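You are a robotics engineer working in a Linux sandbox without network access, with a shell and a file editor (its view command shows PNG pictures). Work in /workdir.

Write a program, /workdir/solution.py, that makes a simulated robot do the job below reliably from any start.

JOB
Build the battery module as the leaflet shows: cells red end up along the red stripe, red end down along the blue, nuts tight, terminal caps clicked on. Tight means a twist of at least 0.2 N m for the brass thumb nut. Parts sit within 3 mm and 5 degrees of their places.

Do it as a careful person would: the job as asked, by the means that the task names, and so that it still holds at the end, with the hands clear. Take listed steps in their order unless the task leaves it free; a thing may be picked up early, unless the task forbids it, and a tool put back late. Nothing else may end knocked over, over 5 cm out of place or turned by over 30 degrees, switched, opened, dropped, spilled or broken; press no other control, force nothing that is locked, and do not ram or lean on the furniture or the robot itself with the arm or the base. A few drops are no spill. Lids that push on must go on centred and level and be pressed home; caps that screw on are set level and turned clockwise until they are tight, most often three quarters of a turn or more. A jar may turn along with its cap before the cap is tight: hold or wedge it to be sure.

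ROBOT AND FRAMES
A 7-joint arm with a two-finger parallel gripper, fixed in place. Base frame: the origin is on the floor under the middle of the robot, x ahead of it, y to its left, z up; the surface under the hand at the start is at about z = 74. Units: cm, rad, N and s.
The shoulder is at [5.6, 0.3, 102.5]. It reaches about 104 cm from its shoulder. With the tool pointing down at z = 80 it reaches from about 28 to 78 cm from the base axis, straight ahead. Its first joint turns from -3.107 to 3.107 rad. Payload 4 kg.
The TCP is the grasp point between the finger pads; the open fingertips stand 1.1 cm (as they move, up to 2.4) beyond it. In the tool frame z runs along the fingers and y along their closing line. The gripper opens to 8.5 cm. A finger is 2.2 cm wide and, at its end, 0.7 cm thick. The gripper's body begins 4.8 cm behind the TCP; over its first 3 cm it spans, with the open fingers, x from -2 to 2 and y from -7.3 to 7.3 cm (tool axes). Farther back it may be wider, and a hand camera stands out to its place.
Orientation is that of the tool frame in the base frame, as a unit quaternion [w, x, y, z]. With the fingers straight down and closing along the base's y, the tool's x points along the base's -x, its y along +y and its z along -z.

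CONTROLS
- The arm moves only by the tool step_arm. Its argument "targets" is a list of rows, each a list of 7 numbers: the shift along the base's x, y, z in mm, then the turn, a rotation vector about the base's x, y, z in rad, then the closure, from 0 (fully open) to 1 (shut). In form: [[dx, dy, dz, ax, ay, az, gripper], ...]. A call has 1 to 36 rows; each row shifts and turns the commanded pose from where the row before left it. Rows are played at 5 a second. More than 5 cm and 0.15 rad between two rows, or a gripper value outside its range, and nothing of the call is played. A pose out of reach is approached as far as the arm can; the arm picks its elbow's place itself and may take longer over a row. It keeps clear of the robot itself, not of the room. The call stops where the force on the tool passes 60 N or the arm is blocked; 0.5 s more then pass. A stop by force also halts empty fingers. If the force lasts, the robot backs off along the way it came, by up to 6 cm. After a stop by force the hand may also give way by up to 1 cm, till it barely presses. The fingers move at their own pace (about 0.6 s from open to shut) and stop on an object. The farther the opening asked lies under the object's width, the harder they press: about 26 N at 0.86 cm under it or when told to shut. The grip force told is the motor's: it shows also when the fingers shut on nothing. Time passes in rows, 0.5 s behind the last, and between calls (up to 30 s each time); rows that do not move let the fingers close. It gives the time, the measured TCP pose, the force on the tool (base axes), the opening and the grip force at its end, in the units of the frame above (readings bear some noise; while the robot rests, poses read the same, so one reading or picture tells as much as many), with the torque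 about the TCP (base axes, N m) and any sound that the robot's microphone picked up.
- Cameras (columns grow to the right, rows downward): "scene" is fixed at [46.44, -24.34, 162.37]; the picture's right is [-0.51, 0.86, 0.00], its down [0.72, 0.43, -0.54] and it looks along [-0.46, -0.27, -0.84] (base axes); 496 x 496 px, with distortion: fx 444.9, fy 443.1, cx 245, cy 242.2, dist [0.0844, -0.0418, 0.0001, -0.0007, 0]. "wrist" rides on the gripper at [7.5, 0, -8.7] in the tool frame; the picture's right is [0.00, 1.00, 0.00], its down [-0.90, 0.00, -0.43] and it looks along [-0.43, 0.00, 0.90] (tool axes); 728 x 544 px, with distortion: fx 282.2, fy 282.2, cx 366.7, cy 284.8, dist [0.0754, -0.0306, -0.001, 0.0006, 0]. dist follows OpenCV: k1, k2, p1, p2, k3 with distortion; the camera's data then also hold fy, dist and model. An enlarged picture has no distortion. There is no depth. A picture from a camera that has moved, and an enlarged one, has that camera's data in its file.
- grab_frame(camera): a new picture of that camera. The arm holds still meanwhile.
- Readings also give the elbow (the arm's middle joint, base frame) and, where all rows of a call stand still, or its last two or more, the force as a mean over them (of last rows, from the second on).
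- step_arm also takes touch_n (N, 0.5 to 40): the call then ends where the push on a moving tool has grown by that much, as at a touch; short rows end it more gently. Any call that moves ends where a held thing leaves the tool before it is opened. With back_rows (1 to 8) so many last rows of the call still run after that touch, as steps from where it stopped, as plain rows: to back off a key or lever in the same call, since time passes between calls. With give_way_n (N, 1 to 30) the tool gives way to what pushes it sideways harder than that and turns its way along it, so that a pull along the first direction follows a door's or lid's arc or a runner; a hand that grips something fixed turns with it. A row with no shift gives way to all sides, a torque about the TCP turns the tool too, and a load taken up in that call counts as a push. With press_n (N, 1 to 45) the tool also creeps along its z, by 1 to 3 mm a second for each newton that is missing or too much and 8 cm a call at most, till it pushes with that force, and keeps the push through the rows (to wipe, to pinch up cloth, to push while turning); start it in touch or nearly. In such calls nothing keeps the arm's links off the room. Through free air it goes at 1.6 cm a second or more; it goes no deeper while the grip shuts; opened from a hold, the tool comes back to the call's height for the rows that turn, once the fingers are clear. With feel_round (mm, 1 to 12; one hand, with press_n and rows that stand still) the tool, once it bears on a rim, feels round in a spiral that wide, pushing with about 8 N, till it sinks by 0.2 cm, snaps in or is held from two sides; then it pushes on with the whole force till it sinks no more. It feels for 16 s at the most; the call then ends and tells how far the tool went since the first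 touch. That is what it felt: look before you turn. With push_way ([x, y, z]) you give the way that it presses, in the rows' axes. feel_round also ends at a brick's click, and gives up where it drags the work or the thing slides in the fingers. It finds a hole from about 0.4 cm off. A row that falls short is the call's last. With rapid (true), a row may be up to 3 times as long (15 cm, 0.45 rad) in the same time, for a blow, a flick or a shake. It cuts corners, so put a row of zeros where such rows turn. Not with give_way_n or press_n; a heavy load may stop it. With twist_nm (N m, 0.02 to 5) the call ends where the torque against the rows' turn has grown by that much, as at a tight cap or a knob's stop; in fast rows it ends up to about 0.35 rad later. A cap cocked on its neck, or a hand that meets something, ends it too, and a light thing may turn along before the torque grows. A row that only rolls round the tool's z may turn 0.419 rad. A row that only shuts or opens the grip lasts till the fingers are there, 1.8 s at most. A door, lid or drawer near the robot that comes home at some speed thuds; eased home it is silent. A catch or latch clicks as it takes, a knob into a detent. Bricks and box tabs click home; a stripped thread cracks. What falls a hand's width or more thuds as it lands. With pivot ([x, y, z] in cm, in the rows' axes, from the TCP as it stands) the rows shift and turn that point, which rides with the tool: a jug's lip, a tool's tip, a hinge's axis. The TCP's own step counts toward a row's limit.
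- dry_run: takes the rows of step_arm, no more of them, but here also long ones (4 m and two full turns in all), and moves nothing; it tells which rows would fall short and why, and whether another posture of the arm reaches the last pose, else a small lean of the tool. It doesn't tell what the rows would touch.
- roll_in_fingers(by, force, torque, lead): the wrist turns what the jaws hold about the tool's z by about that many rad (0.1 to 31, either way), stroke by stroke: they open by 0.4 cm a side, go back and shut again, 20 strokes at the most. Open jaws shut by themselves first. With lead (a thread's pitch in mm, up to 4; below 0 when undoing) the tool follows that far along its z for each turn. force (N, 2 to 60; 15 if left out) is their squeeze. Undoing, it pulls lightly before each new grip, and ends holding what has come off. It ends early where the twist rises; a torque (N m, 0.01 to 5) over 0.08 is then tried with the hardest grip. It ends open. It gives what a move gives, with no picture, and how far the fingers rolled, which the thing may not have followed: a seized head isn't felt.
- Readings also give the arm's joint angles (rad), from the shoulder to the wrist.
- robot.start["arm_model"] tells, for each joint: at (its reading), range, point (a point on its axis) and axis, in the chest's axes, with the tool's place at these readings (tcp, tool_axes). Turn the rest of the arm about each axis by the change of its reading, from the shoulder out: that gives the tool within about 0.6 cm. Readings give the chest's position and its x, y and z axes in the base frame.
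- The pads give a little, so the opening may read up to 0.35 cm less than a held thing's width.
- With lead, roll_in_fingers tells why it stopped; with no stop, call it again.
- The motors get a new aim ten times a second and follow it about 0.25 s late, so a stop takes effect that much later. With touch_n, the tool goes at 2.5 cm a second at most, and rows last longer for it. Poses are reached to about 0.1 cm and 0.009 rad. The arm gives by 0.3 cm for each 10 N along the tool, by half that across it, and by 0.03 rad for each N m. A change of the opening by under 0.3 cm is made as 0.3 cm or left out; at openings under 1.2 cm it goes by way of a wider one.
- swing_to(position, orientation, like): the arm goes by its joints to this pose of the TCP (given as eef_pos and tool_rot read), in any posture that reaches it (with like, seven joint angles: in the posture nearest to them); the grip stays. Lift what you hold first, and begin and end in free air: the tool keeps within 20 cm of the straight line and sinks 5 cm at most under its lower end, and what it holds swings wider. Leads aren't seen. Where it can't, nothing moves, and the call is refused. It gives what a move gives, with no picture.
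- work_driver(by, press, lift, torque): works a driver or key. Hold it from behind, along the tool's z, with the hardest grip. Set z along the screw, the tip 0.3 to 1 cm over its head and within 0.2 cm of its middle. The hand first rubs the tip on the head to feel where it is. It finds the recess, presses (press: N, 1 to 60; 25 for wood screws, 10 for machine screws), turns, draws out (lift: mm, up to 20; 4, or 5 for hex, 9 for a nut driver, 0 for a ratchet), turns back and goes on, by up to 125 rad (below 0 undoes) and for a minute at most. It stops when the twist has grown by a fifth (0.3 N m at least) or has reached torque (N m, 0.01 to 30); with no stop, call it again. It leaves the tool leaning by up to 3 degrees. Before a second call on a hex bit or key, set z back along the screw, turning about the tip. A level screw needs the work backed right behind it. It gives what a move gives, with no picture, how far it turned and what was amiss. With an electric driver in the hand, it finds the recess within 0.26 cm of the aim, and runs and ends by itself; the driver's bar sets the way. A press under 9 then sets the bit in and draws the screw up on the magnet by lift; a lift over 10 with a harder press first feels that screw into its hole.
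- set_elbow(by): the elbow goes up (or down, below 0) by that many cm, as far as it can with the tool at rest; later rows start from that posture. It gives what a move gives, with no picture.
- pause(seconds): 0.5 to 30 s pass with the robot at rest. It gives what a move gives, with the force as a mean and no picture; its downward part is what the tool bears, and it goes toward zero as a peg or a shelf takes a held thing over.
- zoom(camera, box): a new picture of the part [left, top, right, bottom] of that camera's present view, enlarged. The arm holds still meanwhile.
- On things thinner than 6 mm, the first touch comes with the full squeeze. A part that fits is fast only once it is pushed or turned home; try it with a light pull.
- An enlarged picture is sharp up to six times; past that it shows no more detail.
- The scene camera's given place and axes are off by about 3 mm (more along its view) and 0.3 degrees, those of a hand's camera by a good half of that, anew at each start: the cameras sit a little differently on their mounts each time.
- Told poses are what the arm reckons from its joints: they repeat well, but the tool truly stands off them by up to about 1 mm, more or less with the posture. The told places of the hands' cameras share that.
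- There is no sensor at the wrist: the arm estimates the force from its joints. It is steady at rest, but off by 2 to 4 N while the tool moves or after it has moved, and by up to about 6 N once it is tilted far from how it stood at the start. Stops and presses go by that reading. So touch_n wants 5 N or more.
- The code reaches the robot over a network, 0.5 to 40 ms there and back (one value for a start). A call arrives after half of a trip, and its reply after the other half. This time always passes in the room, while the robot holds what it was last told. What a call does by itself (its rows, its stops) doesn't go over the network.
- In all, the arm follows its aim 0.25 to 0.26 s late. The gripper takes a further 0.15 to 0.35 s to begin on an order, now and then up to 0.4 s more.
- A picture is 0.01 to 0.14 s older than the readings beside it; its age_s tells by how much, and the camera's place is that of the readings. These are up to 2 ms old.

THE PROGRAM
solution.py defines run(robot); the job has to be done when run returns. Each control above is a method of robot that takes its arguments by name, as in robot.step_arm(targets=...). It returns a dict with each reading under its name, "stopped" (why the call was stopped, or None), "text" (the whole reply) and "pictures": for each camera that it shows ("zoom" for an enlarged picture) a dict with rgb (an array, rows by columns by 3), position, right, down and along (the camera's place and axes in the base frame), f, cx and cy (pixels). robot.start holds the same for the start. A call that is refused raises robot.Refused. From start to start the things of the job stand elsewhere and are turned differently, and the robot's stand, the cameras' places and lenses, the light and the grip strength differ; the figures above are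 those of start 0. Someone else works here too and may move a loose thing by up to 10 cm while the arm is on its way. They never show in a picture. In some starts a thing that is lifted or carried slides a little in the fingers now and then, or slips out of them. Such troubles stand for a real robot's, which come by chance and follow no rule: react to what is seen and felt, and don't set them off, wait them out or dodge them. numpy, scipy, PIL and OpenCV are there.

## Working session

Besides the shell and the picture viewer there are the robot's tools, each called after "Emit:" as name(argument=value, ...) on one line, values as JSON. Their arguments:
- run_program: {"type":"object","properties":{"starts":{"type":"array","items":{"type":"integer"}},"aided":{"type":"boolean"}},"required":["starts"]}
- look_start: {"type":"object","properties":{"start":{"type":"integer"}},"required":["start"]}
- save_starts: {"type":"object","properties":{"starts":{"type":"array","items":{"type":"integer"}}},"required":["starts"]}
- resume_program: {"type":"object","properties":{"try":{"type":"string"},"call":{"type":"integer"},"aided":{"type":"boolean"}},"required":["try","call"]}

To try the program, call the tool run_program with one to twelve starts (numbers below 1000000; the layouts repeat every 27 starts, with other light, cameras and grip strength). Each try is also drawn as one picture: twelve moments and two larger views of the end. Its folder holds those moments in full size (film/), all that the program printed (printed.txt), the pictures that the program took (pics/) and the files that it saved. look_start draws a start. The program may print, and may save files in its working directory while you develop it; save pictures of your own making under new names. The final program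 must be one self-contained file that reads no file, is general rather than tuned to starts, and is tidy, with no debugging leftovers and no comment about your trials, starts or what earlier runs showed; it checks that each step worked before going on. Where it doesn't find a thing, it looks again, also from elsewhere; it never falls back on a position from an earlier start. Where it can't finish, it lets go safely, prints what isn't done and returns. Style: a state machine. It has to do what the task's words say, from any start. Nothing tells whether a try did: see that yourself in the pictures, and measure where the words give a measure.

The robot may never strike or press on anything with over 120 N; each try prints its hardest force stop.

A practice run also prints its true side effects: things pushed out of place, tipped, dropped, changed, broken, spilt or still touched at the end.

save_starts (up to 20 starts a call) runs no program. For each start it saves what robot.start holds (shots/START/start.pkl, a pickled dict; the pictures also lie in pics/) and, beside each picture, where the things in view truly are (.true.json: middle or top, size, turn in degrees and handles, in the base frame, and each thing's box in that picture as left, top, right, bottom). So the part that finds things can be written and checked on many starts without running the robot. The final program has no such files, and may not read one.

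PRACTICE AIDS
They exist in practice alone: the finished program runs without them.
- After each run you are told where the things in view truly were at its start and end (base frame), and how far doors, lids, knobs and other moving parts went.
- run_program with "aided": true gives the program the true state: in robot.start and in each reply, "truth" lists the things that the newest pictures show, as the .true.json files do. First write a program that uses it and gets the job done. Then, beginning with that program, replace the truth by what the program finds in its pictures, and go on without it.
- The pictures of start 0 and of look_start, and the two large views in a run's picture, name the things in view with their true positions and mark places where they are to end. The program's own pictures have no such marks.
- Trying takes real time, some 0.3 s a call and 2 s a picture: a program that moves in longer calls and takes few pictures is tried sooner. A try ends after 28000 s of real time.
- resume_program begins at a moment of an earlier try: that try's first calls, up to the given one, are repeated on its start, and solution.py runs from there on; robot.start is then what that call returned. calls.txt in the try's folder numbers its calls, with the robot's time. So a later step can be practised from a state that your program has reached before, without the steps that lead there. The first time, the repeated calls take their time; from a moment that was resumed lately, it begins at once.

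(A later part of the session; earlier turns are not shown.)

```bash
cd /workdir && cat src/70_job.py
```

```text
# ---------------------------------------------------------------- the leaflet's steps

@dataclass(frozen=True)
class Step:
    label: str
    name: str
    place: tuple            # of the middle of the part's underside, in the base's frame
    entry: float            # how far above its seat the part first meets the module
    yaw: float = 0.0
    red_up: bool = True
    copper: bool = False
    tightens: bool = False  # the nut is on its post already
    onward: float = 0.0     # the way along the base's x in which the row of cells grows

    def seats(self, thing):
        """The poses, in the base's frame, in which the part is rightly seated."""
        span = thing.kind.span
        yaws = YAWS if not span else [self.yaw] if self.name == 'bar' else [0, np.pi]
        return [at(*self.place, yaw) @ (UPRIGHT if self.red_up else RED_END_DOWN) for yaw in yaws]

    def preference(self, tool):
        """Extra cost of a tool pose in the base's frame."""
        if self.name == 'nut':
            return np.inf if tool[2, 2] > -0.9995 else 0.5 * (1 - tool[0, 0] * np.sign(self.place[0]))
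        if self.name in ('frame', 'bar'):
            return 0.6 * abs(tool[0, 0])
        return 3.0 * abs(tool[0, 1]) + 0.8 * (1 - self.onward * tool[0, 0]) if self.name == 'cell' else 0.0


def leaflet_steps(base):
    """The steps in the leaflet's order.

    Both nuts are run down before either is tightened: a lone tight nut would tip the clamp plate.
    """
    outward = np.sign(base[:2, 0] @ (base[:2, 3] - SHOULDER[:2])) or 1
    row = list(enumerate((x * outward for x in (-3.9, -1.3, 1.3, 3.9)), 1))
    return [Step('cooling plate', 'cooler', (0, 0, 3.6), 0.9),
            *(Step(f'cell {n} on the blue side', 'cell', (x, 1.8, 1.5), 2.1, red_up=False, onward=outward)
              for n, x in row),
            *(Step(f'cell {n} on the red side', 'cell', (x, -1.8, 1.5), 2.1, onward=outward) for n, x in row),
            Step('upper frame', 'frame', (0, 0, 7.0), 3.0),
            Step('copper bus bar', 'bar', (0, 1.8, 8.0), 0.2, yaw=np.pi, copper=True),
            Step('nickel bus bar', 'bar', (0, -1.8, 8.0), 0.2),
            Step('clamp plate', 'clamp', (0, 0, 8.3), 2.3),
            Step('first nut', 'nut', (POST_X, 0, 9.1), 0.9),
            Step('second nut', 'nut', (-POST_X, 0, 9.1), 0.9),
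            Step('tightening of the second nut', 'nut', (-POST_X, 0, 9.05), 0.9, tightens=True),
            Step('tightening of the first nut', 'nut', (POST_X, 0, 9.05), 0.9, tightens=True),
            Step('red cap', 'red cap', (2.6, -1.8, 9.55), 1.0),
            Step('black cap', 'black cap', (-2.6, 1.8, 9.55), 1.0)]


# ---------------------------------------------------------------- the state machine

COPPER_WARMTH = 0.35
NUT_TWIST = 0.32            # N m
LEAST_TWIST = 0.26
RUN_DOWN = 27.0             # turn that takes a nut from the start of its thread to just above the plate
PATIENCE = 200              # states that one step may take; a setback counts as ten


class Job:
    """Each state is a method that returns the next state."""

    def __init__(self, robot):
        self.robot = robot
        self.arm = Arm(robot)
        self.eye = Eye(robot, self.arm)
        self.world = World()
        self.planner = Planner(self.world, self.arm)
        scene = View(robot.start['pictures']['scene'])
        self.world.ground.update(scene, Solids())
        self.bearing = bearing_of(scene.on_plane(scene.centre[None], TABLE)[0])
        self.reset()

    def reset(self):
        self.steps = leaflet_steps(np.eye(4))
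        self.ready = False          # the base stands well and the camera is calibrated
        self.plan = None
        self.in_hand = None         # pose of the held part in the tool's frame
        self.site = None            # pose of the module as seen from where the hand is
        self.misses = 0             # tries at seating the held part
        self.lookouts = iter(())    # poses from which a stray part is yet to be sought
        self.patience = PATIENCE

    def run(self):
        state = self.survey
        while state:
            self.patience -= 1
            try:
                state = state() if self.patience > 0 else self.give_up()
            except Exception as setback:
                print(f'Setback in {state.__name__}: {setback}')
                self.patience -= 10
                self.planner.shunned.append(self.arm.pose)
                state = self.recover

    @property
    def step(self):
        return self.steps[0]

    @property
    def base(self):
        if not self.world.one('base'):
            raise Setback('the base is not where it was')
        return self.world.one('base')

    # ---- moving and looking

    def carry_along(self):
        if self.world.held:
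            self.world.held.pose = self.arm.pose @ self.in_hand

    def load(self):
        """Points on the held part, in the tool's frame."""
        return carry(self.in_hand, self.world.held.kind.shape.skin) if self.world.held else np.zeros((0, 3))

    def travel(self, goal):
        opening = max(self.arm.opening, FULL_OPENING * (1 - self.arm.closure))
        self.arm.follow(self.planner.way(self.arm.aim, goal, opening, self.load()))
        self.carry_along()

    def rise(self, height=SAFE_HEIGHT):
        """Goes straight up until the fingers and their load are at this height above the table."""
        arm = self.arm
        lowest = carry(arm.aim, np.vstack([*finger_solids(arm.opening).hulls(), self.load()]))[:, 2].min()
        if lowest < TABLE + height:
            arm.follow([within_reach(T) for T in line(arm.aim, shifted(arm.aim, UP * (TABLE + height - lowest)))])
        self.carry_along()

    def withdraw(self, height=SAFE_HEIGHT):
        """Takes the empty hand up, opens it and looks down."""
        self.rise(height)
        if self.arm.wound:
            self.arm.unwind()
        self.arm.grip(FULL_OPENING)
        return self.look()

    def look(self):
        view = self.eye.wide()
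        self.world.update(view)
        return view

    def look_from(self, tool):
        self.arm.ask_opening(FULL_OPENING)
        self.travel(tool)
        return self.look()

    def above(self, tool):
        """The pose over a tool pose in which the open hand is clear of everything."""
        above = within_reach(shifted(tool, UP * max(5.0, TABLE + 10.8 - tool[2, 3])))
        while hand_room(above, FULL_OPENING, self.world.solids()) < 0.7 and above[2, 3] < TABLE + 25:
            above = within_reach(shifted(above, UP))
        return above

    def look_from_above(self, tool):
        """Takes a picture from above a tool pose, unless the hand is there already. Tells whether it did."""
        above = self.above(tool)
        if distance(above[:3, 3], self.arm.pose[:3, 3]) < 2.5 and lean_between(above, self.arm.pose) < 0.4:
            return False
        self.look_from(above)
        return True

    def overviews(self):
        """Poses from which the table is seen, the likeliest first."""
        for reach, tilt, height, turns in ((44, 0.45, 34, (-0.33, 0.33)), (32, 0.2, 30, (0.3, -0.3)),
                                           (58, 0.4, 28, (-0.4, 0, 0.4)), (44, 0.4, 34, (0.8, -0.8, -1.3, 1.3))):
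            for bearing in np.clip(self.bearing + np.array(turns), -3.0, 3.0):
                tool = pose(polar(reach, bearing, TABLE + height), pointing_down(bearing, tilt))
                if self.planner.overhang(tool) < 5:
                    yield tool

    def search(self, found, most=None):
        """Looks from one place after another until found() holds."""
        for tool in itertools.islice(self.overviews(), most):
            if found():
                break
            self.look_from(tool)
        return found()

    def locate_module(self, view):
        """Measures the module from where the hand is, since the arm's reckoning is a little off in each posture.

        Tells whether the picture, as far as it shows the module, agrees with the result.
        """
        base = self.base
        for slack in (0.08, 0.25):
            sigma = np.array([slack, slack, 0.04, 0.001, 0.001, slack / 16])
            fit = fit_edges(view, self.world.shape_of(base), base.pose, sigma, self.world.surroundings(base))
            if fit.support > 0.45:
                self.site = fit.pose
                return True
        self.site = base.pose
        return fit.share < 0.1

    # ---- getting ready

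    def survey(self):
        self.arm.grip(FULL_OPENING)
        self.arm.swing(wrap(self.bearing - 0.33))
        self.search(lambda: not any(self.world.missing(name) for name in KINDS), most=4)
        if not self.search(lambda: self.world.one('base')):
            raise Setback('the base was not found')
        self.bearing = bearing_of(self.base.middle)
        return self.choose

    def move_base(self):
        """Slides the base to where the hand can stand upright over all of it. Parts in its way are moved first."""
        base, arm = self.base, self.arm
        site = self.planner.new_site(base)
        if site is None:
            self.look_from(self.planner.vantage(base.skin[::20], but=[base]))
            raise Setback('there is no free place for the base')
        grip, goal, self.planner.track, blockers = site
        if blockers:
            self.plan = next(filter(None, map(self.plan_for, blockers)), None)
            if self.plan is None:
                raise Setback('the way of the base cannot be cleared')
            return self.approach
        if self.look_from_above(grip.tool):
            return self.choose
        self.reach_down(grip.tool, grip.opening, 1.5)
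        self.squeeze(grip)
        try:
            arm.play([T @ inverse(grip.in_hand) for T in line(base.pose, goal, 0.8)])
            reached = arm.pose @ grip.in_hand
            base.pose, base.sharpness = at(*reached[:2, 3], TABLE, yaw_of(reached)), 0.0
        finally:
            arm.grip(grip.opening)
        self.withdraw()
        return self.choose

    def calibrate(self):
        """Finds how the camera truly sits, from three views of the base."""
        base, views = self.base, []
        for turned in (-1.3, 0.0, 1.3):
            yaw = bearing_of(base.middle) + turned
            self.travel(within_reach(pose(base.pose[:3, 3] + UP * 15.5, pointing_down(yaw))))
            if not self.world.confirm(self.eye.wide(), base):
                raise Setback('the base is not where it was')
            views.append(self.eye.close_up(np.vstack(base.solids.hulls())))
        for _ in range(2):
            fits = [fit_edges(view, base.kind.shape, base.pose, np.array([0.25, 0.25, 0.15, 0.004, 0.004, 0.02]),
                              self.world.surroundings(base)) for view in views]
            if min(fit.support for fit in fits) < 0.5:
                raise Setback('the base was not seen well')
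            correction, T = calibrate(views, fits)
            base.pose = at(*T[:2, 3], TABLE, yaw_of(T))
        self.eye.correction = correction
        for thing in self.world.things:
            thing.sharpness = 0.0
        self.steps, self.ready, self.planner.track = leaflet_steps(base.pose), True, Solids()
        return self.choose

    # ---- parts that have gone astray

    def lose(self, name, *hints):
        """Begins a search for a part that may lie anywhere and in any attitude, likeliest near the hints."""
        self.world.lose(name, hints)
        self.lookouts = self.hiding_places(hints)

    def hiding_places(self, hints):
        """Poses that look at the hints, over the whole table, and then in between the larger things."""
        for hint in hints[:1] * 2:
            yield self.planner.vantage(circle(*hint[:2, 3], TABLE + 1, 6.0, 12))
        yield from itertools.islice(self.overviews(), 2)
        shelters = [thing for name in ('base', 'tray', 'rack') for thing in self.world.all(name)]
        for thing in sorted(shelters, key=lambda thing: distance(thing.middle, (hints or [self.arm.pose])[0][:3, 3])):
            for _ in range(4):
                yield self.planner.vantage(thing.skin[::20], but=self.world.things)

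    def examine(self):
        """Looks closely at a part whose attitude is in doubt."""
        doubted = self.world.unsure()[0]
        self.look_from(self.planner.vantage(doubted.skin[::len(doubted.skin) // 40], but=[doubted]))
        for thing in self.world.unsure():
            if distance(thing.middle, doubted.middle) < 3:
                self.world.pinpoint(self.eye.close_up(np.vstack(thing.solids.hulls(1.0))), thing)
        return self.choose

    # ---- choosing a part and a grip

    def suitable(self):
        """The loose parts that could serve the present step."""
        things = self.world.all(self.step.name)
        return [thing for thing in things if thing.warmth > COPPER_WARMTH] if self.step.copper else things

    def turning(self, thing):
        """By how many quarter turns a part is off the attitude that the step needs; -1 for one that is askew."""
        return -1 if thing.askew else 1 - round(thing.pose[2, 2]) * (1 if self.step.red_up else -1)

    def plan_for(self, thing):
        """What to do next with this part: mount it, turn it, bring it nearer or take it out of the way."""
        planner, step, base = self.planner, self.step, self.base

        def mounting():
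            plan = planner.mount(thing, step, base)
            return plan.cost if plan else np.inf

        if not self.ready or thing not in self.suitable():
            standing = not thing.askew and abs(thing.pose[2, 2]) > 0.9
            return (standing and planner.relocate(thing, upright_grips(thing))) or planner.righting(thing, True)
        if self.turning(thing) == 0:
            plan = planner.mount(thing, step, base) or planner.relocate(thing, upright_grips(thing), mounting)
            if plan or thing.kind.span:
                return plan
        return planner.righting(thing, step.red_up, mounting)

    def best_plan(self):
        """The easiest plan for a part that is askew, else for one of those that need least turning."""
        things = sorted(self.suitable(), key=lambda thing: -self.world.solids(but=[thing]).gap(thing.middle + UP, 8.0))
        for turning in (-1, 0, 1, 2):
            plans = (self.plan_for(thing) for thing in things if self.turning(thing) == turning)
            plans = list(itertools.islice(filter(None, plans), 1 if turning else 3))
            if plans:
                return min(plans, key=lambda plan: plan.cost)
        return None

    def choose(self):
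        world = self.world
        if not self.steps:
            return self.finish
        if not self.search(lambda: world.one('base')):
            raise Setback('the base was not found')
        if self.mounted_part():
            return self.tighten if self.step.tightens else self.verify
        if world.unsure():
            return self.examine
        lookout = next(self.lookouts, None) if any(map(world.missing, world.astray)) else None
< truncated lines 332-417 >
....pose, grip.centre) - carry(before, grip.centre)) * (1, 1, 0))
        if distance(arm.pose[:3, 3], centred[:3, 3]) > (0.05 if thing.name == 'nut' else 0.1):
            arm.go(centred, 0.05)

    def squeeze(self, grip):
        arm = self.arm
        arm.grip(grip.width - 1.0)
        if not grip.width - 0.45 < arm.opening < grip.width + 0.2:
            opening = arm.opening
            arm.grip(grip.opening)
            raise Setback(f'the fingers closed to {opening} cm, not on the part')

    def approach(self):
        """Looks at the part from where the hand is to come down, and plans anew until that place holds good."""
        planned, grip = self.plan.thing, self.plan.grip
        if not self.look_from_above(shifted(grip.tool, 4.5 * (grip.way - UP))):
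            return self.take
        thing = min(self.world.all(planned.name), key=lambda thing: distance(thing.middle, planned.middle), default=None)
        if thing is None or distance(thing.middle, planned.middle) > 3 or not thing.sure:
            return self.choose
        self.plan = self.plan_for(thing)
        return self.approach if self.plan else self.choose

    def lift(self, thing, grip):
        """Lifts the gripped part. One that is askew may be caught under something, and is lifted by touch."""
        arm = self.arm
        off_centre = carry(inverse(arm.pose) @ thing.pose, grip.centre) - carry(grip.in_hand, grip.centre)
        self.in_hand, self.misses = shifted(grip.in_hand, off_centre * (1, 0, 1)), 0
        self.world.drop([thing])
        self.world.held = thing
        if not thing.askew:
            arm.go(shifted(arm.aim, UP * grip.lift), pace=1.5)
        elif arm.feel(shifted(arm.aim, grip.way * grip.lift), 14):
            self.world.things.append(self.let_go(grip.opening - grip.width))
            raise Setback('the part is caught')

    def take(self):
        thing, grip, arm = self.plan.thing, self.plan.grip, self.arm
        try:
            self.reach_down(grip.tool, grip.opening, min(grip.lift + 1.0, 4.5), grip.way)
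            self.centre_on(thing, grip)
            self.squeeze(grip)
            self.lift(thing, grip)
        except Setback:
            if not self.world.held:
                thing.sure = False
                self.lose(thing.name, thing.pose)
            arm.play(line(arm.aim, shifted(arm.aim, grip.way * 4.5)))
            raise
        return self.bring if self.plan.mounts else self.set_down

    def measure_held(self, view):
        """Measures how the part sits in the fingers: as before, slid or turned. Tells whether it was seen."""
        held, tool, grip = self.world.held, self.arm.pose, self.plan.grip
        self.carry_along()
        ahead = unit(np.cross(tool[:3, 1], -UP))
        axes = np.column_stack([ahead, tool[:3, 1], np.cross(ahead, tool[:3, 1])])
        pivot, blockers = carry(held.pose, grip.centre), self.world.solids(but=[held])
        spin = float(HOLDS[held.name].is_round and held.kind.span > 0)
        lean = 0.02 if held.kind.radius > 2 or held.name == 'cell' else 0.002

        def fitted(slide, pitch, *sigma):
            start = shifted(nudged(held.pose, (0, 0, 0, 0, pitch, 0), pivot, axes)[0], slide)
            return fit_edges(view, held.kind.shape, start, np.array(sigma), blockers, pivot=pivot + slide, axes=axes)

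        fit = fitted(0, 0, 0.012, 0.04, 0.3, lean / 2, lean, 0.004 + 0.03 * spin)
        slides = [(0, 0), (0.9 * axes[:, 2], 0), (-0.9 * tool[:3, :3] @ grip.tool[2, :3], 0)]
        for slide, pitch in slides + [(0, pitch) for pitch in (0.3, -0.3, 0.6, -0.6, 0.9, -0.9)]:
            loose = fitted(slide, pitch, 0.3, 0.05, 0.4, 2 * lean, 0.12, 0.004 + 0.1 * spin)
            fit = loose if loose.support > max(0.42, fit.support) + (0.08 if lean > 0.01 else 0.15) else fit
            if fit.support > 0.55:
                break
        if fit.support < 0.4:
            return False
        held.pose, self.in_hand = fit.pose, inverse(tool) @ fit.pose
        return True

    def let_go(self, play):
        self.arm.grip(self.plan.grip.width + play)
        held, self.world.held = self.world.held, None
        return held

    def set_down(self):
        """Puts the held part down on the table, by touch."""
        goal, arm, held = self.plan.goal, self.arm, self.world.held
        self.travel(within_reach(shifted(goal, UP * 4.5) @ inverse(self.in_hand)))
        view = self.eye.wide()
        seen = self.measure_held(view)
        self.world.update(view)
        others, tool = self.world.solids(but=[held]), goal @ inverse(self.in_hand)
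        if others.gap(carry(goal, held.kind.shape.skin)).min() < 0.5:
            raise Setback('the free place is taken')
        if not np.isfinite(strain(tool, STRETCH + 0.5)) or hand_room(shifted(tool, UP / 2), arm.opening, others) < 0:
            raise Setback('the part has turned in the fingers')
        if not arm.feel(shifted(tool, UP * 0.9), 9):
            arm.feel(shifted(tool, -UP * 0.2), 6, pace=0.2)
        as_planned = seen and arm.pose[2, 3] < tool[2, 3] + 0.5 and not held.askew and not self.misses
        self.world.things.append(self.let_go(1.0))
        held.pose, held.sharpness = shifted(goal, UP * (TABLE - carry(goal, held.kind.shape.skin)[:, 2].min())), 0.0
        held.askew = all(abs(rest[2, 2] - goal[2, 2]) > 0.02 for rest in held.kind.rests)
        held.sure = as_planned and not held.askew
        if not held.sure:
            self.lose(held.name, held.pose)
        self.withdraw(8.5)
        return self.choose

    # ---- mounting it

    def over_seat(self, rise=0.0, aside=0.0):
        """The tool pose that holds the part so far above and beside its seat."""
        return self.site @ at(y=aside, z=rise) @ self.plan.goal @ inverse(self.in_hand)

    def height_left(self):
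        return self.arm.pose[2, 3] - self.over_seat()[2, 3]

    def check_grip(self, view):
        """Makes sure that the part can still be seated as it sits in the fingers."""
        if not self.measure_held(view):
            raise Setback('the part was not seen in the fingers')
        tool, held = self.over_seat(), self.world.held
        room = hand_room(tool, self.plan.grip.width + 0.5, self.world.solids(but=[held]))
        askew = held.name == 'nut' and (np.hypot(*self.in_hand[:2, 3]) > 0.16 or tool[2, 2] > -0.9994)
        if askew or room < -0.05 or not np.isfinite(strain(tool, STRETCH + 0.7)):
            raise Setback('the part has shifted in the fingers')

    def bring(self):
        """Carries the part over the module and looks at both."""
        self.site = self.base.pose
        self.travel(within_reach(self.over_seat(max(SAFE_HEIGHT - 0.7 - self.step.place[2], self.step.entry + 1.2))))
        view = self.eye.wide()
        self.check_grip(view)
        self.world.update(view)
        moved = distance(self.site[:3, 3], self.base.pose[:3, 3]) > 1.0
        self.site = self.base.pose
        return self.bring if moved else self.align

    def align(self):
        """Brings the part to just above its seat, by pictures that show both."""
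        step, arm, held = self.step, self.arm, self.world.held
        rise = step.entry + 0.55
        aside = 0.2 * np.sign(step.place[1]) if step.name == 'cell' else 0.0
        arm.go(within_reach(self.over_seat(max(rise, self.height_left()), aside)), 0.07)
        if arm.feel(self.over_seat(rise, aside), 9):
            raise Setback('the part met something above its seat')
        for _ in range(4):
            self.carry_along()
            target = carry(self.site, circle(*step.place[:2], step.place[2] + step.entry, 3.0, 8))
            view = self.eye.close_up(np.vstack(held.solids.hulls(0.6) + [target]))
            self.check_grip(view)
            if not self.locate_module(view):
                raise Setback('the module is not where it was')
            corners = carry(self.in_hand, np.vstack(held.kind.shape.solids.hulls()))
            miss = carry(self.over_seat(rise, aside), corners) - carry(arm.pose, corners)
            if np.linalg.norm(miss[:, :2], axis=1).max() < 0.15:
                arm.go(self.over_seat(rise), 0.04)
                return self.screw if step.name == 'nut' else self.insert
            arm.go(self.over_seat(rise, aside), 0.05)
        raise Setback('the part could not be lined up')

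    def insert(self):
        """Lowers the part into its seat, feeling round for it after a miss. A cap is pressed until it snaps on."""
        arm, is_cap = self.arm, 'cap' in self.step.name
        force = 26 + 4 * self.misses if is_cap else 10 + 3 * self.misses
        arm.feel(self.over_seat(-0.03 * force), force, pace=0.2)
        if self.misses and self.height_left() > self.step.entry - 0.4 and not is_cap:
            arm.feel_round(10)
        if self.height_left() < 0.25 and (not is_cap or arm.snapped):
            return self.release
        self.misses += 1
        arm.go(self.over_seat(self.step.entry + 0.55))
        if self.misses > 2:
            raise Setback('the part does not go in')
        return self.align

    def screw(self):
        """Sets the nut on its post and runs it down to just above the clamp plate."""
        arm, turned = self.arm, 0.0
        arm.feel(self.over_seat(0.35), 6, pace=0.1)
        if self.height_left() > 0.82:
            raise Setback('the nut does not go onto its post')
        self.world.held, nut = None, self.world.held
        while turned < RUN_DOWN - 1:
            turned += arm.roll(RUN_DOWN - turned, force=15)
            if arm.reading['stopped']:
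                break
        self.world.held = nut
        return self.release

    def release(self):
        part = self.let_go(1.2 if self.step.name == 'nut' else 0.55)
        part.pose = self.plan.goal
        self.world.mounted.append(part)
        return self.verify

    def mounted_part(self):
        """The part that sits at the present step's place, or None."""
        return next((part for part in self.world.mounted
                     if part.name == self.step.name and distance(part.pose[:2, 3], self.step.place[:2]) < 1), None)

    def tighten(self):
        """Turns a nut that is on its post until it is tight."""
        arm, nut = self.arm, self.mounted_part()

        def tool(site):
            tools = [grip.tool for grip in upright_grips(Thing('nut', site @ nut.pose), tilts=(0,))]
            return min(tools, key=lambda T: self.planner.effort(T, 0) + self.step.preference(inverse(site) @ T))

        self.look_from_above(tool(self.base.pose))
        self.reach_down(shifted(tool(self.base.pose), UP * 1.8), 3.8)
        if not self.locate_module(self.eye.wide()):
            raise Setback('the module is not where it was')
        self.reach_down(tool(self.site), 3.8)
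        for _ in range(3):
            arm.roll(15, force=30, torque=NUT_TWIST)
            if arm.reading['stopped']:
                break
        short_of_it = re.search(r'at about ([\d.]+) n m', arm.text)
        if 'torque asked' not in arm.text and not (short_of_it and float(short_of_it.group(1)) >= LEAST_TWIST):
            raise Setback('the nut did not come tight')
        nut.pose = at(*self.step.place)
        return self.verify

    def in_place(self, view, part, least_support):
        """Whether a picture shows a mounted part on its seat. A nut that is not yet tight may stand a little higher."""
        self.locate_module(view)
        seat = self.site @ part.pose
        self.world.mounted.remove(part)
        fit = fit_edges(view, part.kind.shape, seat, np.array([0.03, 0.03, 0.25, 0.01, 0.01, 0.005]), self.world.solids())
        self.world.mounted.append(part)
        proud, loose_nut = fit.pose[2, 3] - seat[2, 3], part.name == 'nut' and not self.step.tightens
        if fit.support < least_support or not -0.35 < proud < (0.6 if loose_nut else 0.35):
            return False
        part.pose = shifted(part.pose, UP * max(proud - 0.15, 0) * loose_nut)
        return True

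    def second_look(self, part):
        """An enlarged picture of a mounted part, from a new side."""
        edges = carry(self.base.pose @ part.pose, part.kind.shape.edges[::4, :3])
        self.travel(self.planner.vantage(edges))
        return self.eye.close_up(np.vstack([edges - 2.0, edges + 2.0]))

    def verify(self):
        """Checks in a picture, and in doubt in two more, that the part sits in its place."""
        step, part = self.step, self.mounted_part()
        if not (self.in_place(self.withdraw(SAFE_HEIGHT + 1.5), part, 0.4)
                or any(self.in_place(self.second_look(part), part, 0.5) for _ in range(2))):
            self.world.mounted.remove(part)
            self.lose(part.name, self.site @ part.pose)
            if step.tightens:
                self.steps.insert(0, replace(step, label='nut', tightens=False))
            raise Setback(f'the {step.label} is not in its place')
        self.steps.pop(0)
        self.patience, self.planner.shunned, self.planner.visited = PATIENCE, [], []
        return self.choose

    # ---- troubles and the end

    def holds_part(self):
        """Whether the part is still in the fingers. If it is not, the search for it begins."""
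        held, plan = self.world.held, self.plan
        if held and (self.arm.opening < plan.grip.width - 0.5 or 'left the tool' in self.arm.text):
            self.carry_along()
            self.world.held = None
            fallen = shifted(held.pose, UP * (TABLE - held.skin[:, 2].min()))
            self.lose(held.name, fallen, *([self.base.pose @ plan.goal] if plan.mounts else []))
        return self.world.held is not None

    def recover(self):
        """Gets the hand clear and looks anew. A part that is still held is set aside, to be taken afresh."""
        holding = self.holds_part()
        if self.arm.wound and abs(self.arm.reading['joint angles'][2]) > 1.2:
            self.rise(20)
            self.arm.swing(self.bearing)
        if not holding:
            self.withdraw()
            return self.choose if self.world.things else self.survey
        self.rise()
        plan = self.planner.setting_aside(self.world.held, replace(self.plan.grip, in_hand=self.in_hand), self.step.red_up)
        if plan is None:
            raise Setback('there is no place to set the part aside')
        self.plan = plan
        return self.set_down

    def give_up(self):
        """Lets go safely and tells what is left."""
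        try:
            if self.holds_part():
                self.recover()()
            self.rise(20)
        except (Setback, self.robot.Refused):
            self.arm.play(line(self.arm.aim, shifted(self.arm.aim, -UP * 15), 0.5), touch_n=6)
            self.arm.grip(self.arm.opening + 1.0)
            self.arm.play([shifted(self.arm.aim, UP * 12)])
        print('Not done: ' + ', '.join(step.label for step in self.steps))

    def finish(self):
        self.rise(20)
        print('The module is built.')


def run(robot):
    Job(robot).run()
```

```bash
cd /workdir && sed -n 328,420p src/70_job.py
```

```text
            return self.tighten if self.step.tightens else self.verify
        if world.unsure():
            return self.examine
        lookout = next(self.lookouts, None) if any(map(world.missing, world.astray)) else None
        if lookout is not None:
            self.look_from(lookout)
            return self.choose
        if not self.ready:
            return self.calibrate if self.planner.site_ok(self.base.pose) else self.move_base
        if not self.search(self.suitable):
            self.lose(self.step.name)
            raise Setback(f'the part for the {self.step.label} was not found')
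        return self.choose if world.unsure() else self.choose_grip

    def choose_grip(self):
        self.plan = self.best_plan()
        if self.plan:
            return self.approach
        return self.rake if self.step.name == 'clamp' and not self.world.one('clamp').askew else self.make_room

    def make_room(self):
        """Plans to take away the nearest part that may be in the way."""
        wanted = self.suitable()
        gaps = {other: min(other.solids.gap(thing.skin).min() for thing in wanted)
                for other in self.world.things if other.name in HANDLES and other not in wanted}
        blockers = [other for other in sorted(gaps, key=gaps.get) if gaps[other] < 3.5 or other.askew]
        self.plan = next(filter(None, map(self.plan_for, blockers)), None)
        return self.approach if self.plan else self.drag

    def drag(self):
        """Drags a part that cannot be gripped where it lies toward free room."""
        thing, arm = max(self.suitable(), key=lambda thing: thing.askew), self.arm
        dragging = self.planner.dragging(thing)
        if dragging is None:
            thing.sure = False
            raise Setback(f'no grip was found for the {self.step.label}')
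        tool, way = dragging
        back = -tool[:3, 2]
        self.travel(self.above(shifted(tool, 4.5 * (back - UP))))
        self.world.drop([thing])
        self.lose(thing.name, shifted(thing.pose, way), thing.pose)
        try:
            self.reach_down(shifted(tool, UP * 0.4), 0.0, way=back)
            arm.feel(shifted(tool, -UP * 0.5), 6, pace=0.2)
            pressed = shifted(arm.aim, -UP * 0.15)
            arm.play(line(pressed, shifted(pressed, way), 0.5))
        finally:
            arm.play(line(arm.aim, shifted(arm.aim, back * 4.5)))
        self.withdraw()
        return self.choose

    def rake(self):
        """Draws the clamp plate along its rest until it is within reach."""
        plate, arm = self.world.one('clamp'), self.arm
        raking = self.planner.raking(plate)
        if raking is None:
            return self.make_room
        hook, end = raking
        if self.look_from_above(hook):
            return self.choose
        self.reach_down(hook, RAKE_OPENING)
        arm.feel(end, 15)
        way = (arm.pose[:3, 3] - hook[:3, 3]) * (1, 1, 0)
        plate.pose, plate.sharpness = shifted(plate.pose, way - RAKE_GAP * unit(way)), 0.0
        arm.go(shifted(arm.aim, -RAKE_GAP * unit(way)))
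        self.withdraw(8.5)
        return self.choose

    # ---- taking a part

    def reach_down(self, tool, opening, clear=4.5, way=UP):
        """Lowers the open fingers to a pose, the last stretch by touch."""
        arm = self.arm
        arm.ask_opening(opening)
        entry = shifted(tool, way * min(clear, arm.aim[2, 3] - tool[2, 3]))
        above = within_reach(shifted(entry, UP * (arm.aim[2, 3] - entry[2, 3])))
        arm.follow([above] * 2 + line(above, entry))
        if arm.feel(tool, 9) and (arm.pose[:3, 3] - tool[:3, 3]) @ way > 0.25:
            raise Setback('the fingers met something on the way down')

    def centre_on(self, thing, grip):
        """Makes sure that the part is between the open fingers, and evens them out."""
        arm, before = self.arm, thing.pose
        fit = self.world.measure(self.eye.wide(), thing, 0.25, self.world.solids(but=[thing]), either_way=False)
        if fit.share < 0.25:
            return
        if fit.support < 0.4:
            raise Setback('the part is not between the fingers')
        thing.pose = fit.pose
        centred = shifted(grip.tool, (carry(thing.pose, grip.centre) - carry(before, grip.centre)) * (1, 1, 0))
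        if distance(arm.pose[:3, 3], centred[:3, 3]) > (0.05 if thing.name == 'nut' else 0.1):
            arm.go(centred, 0.05)
```

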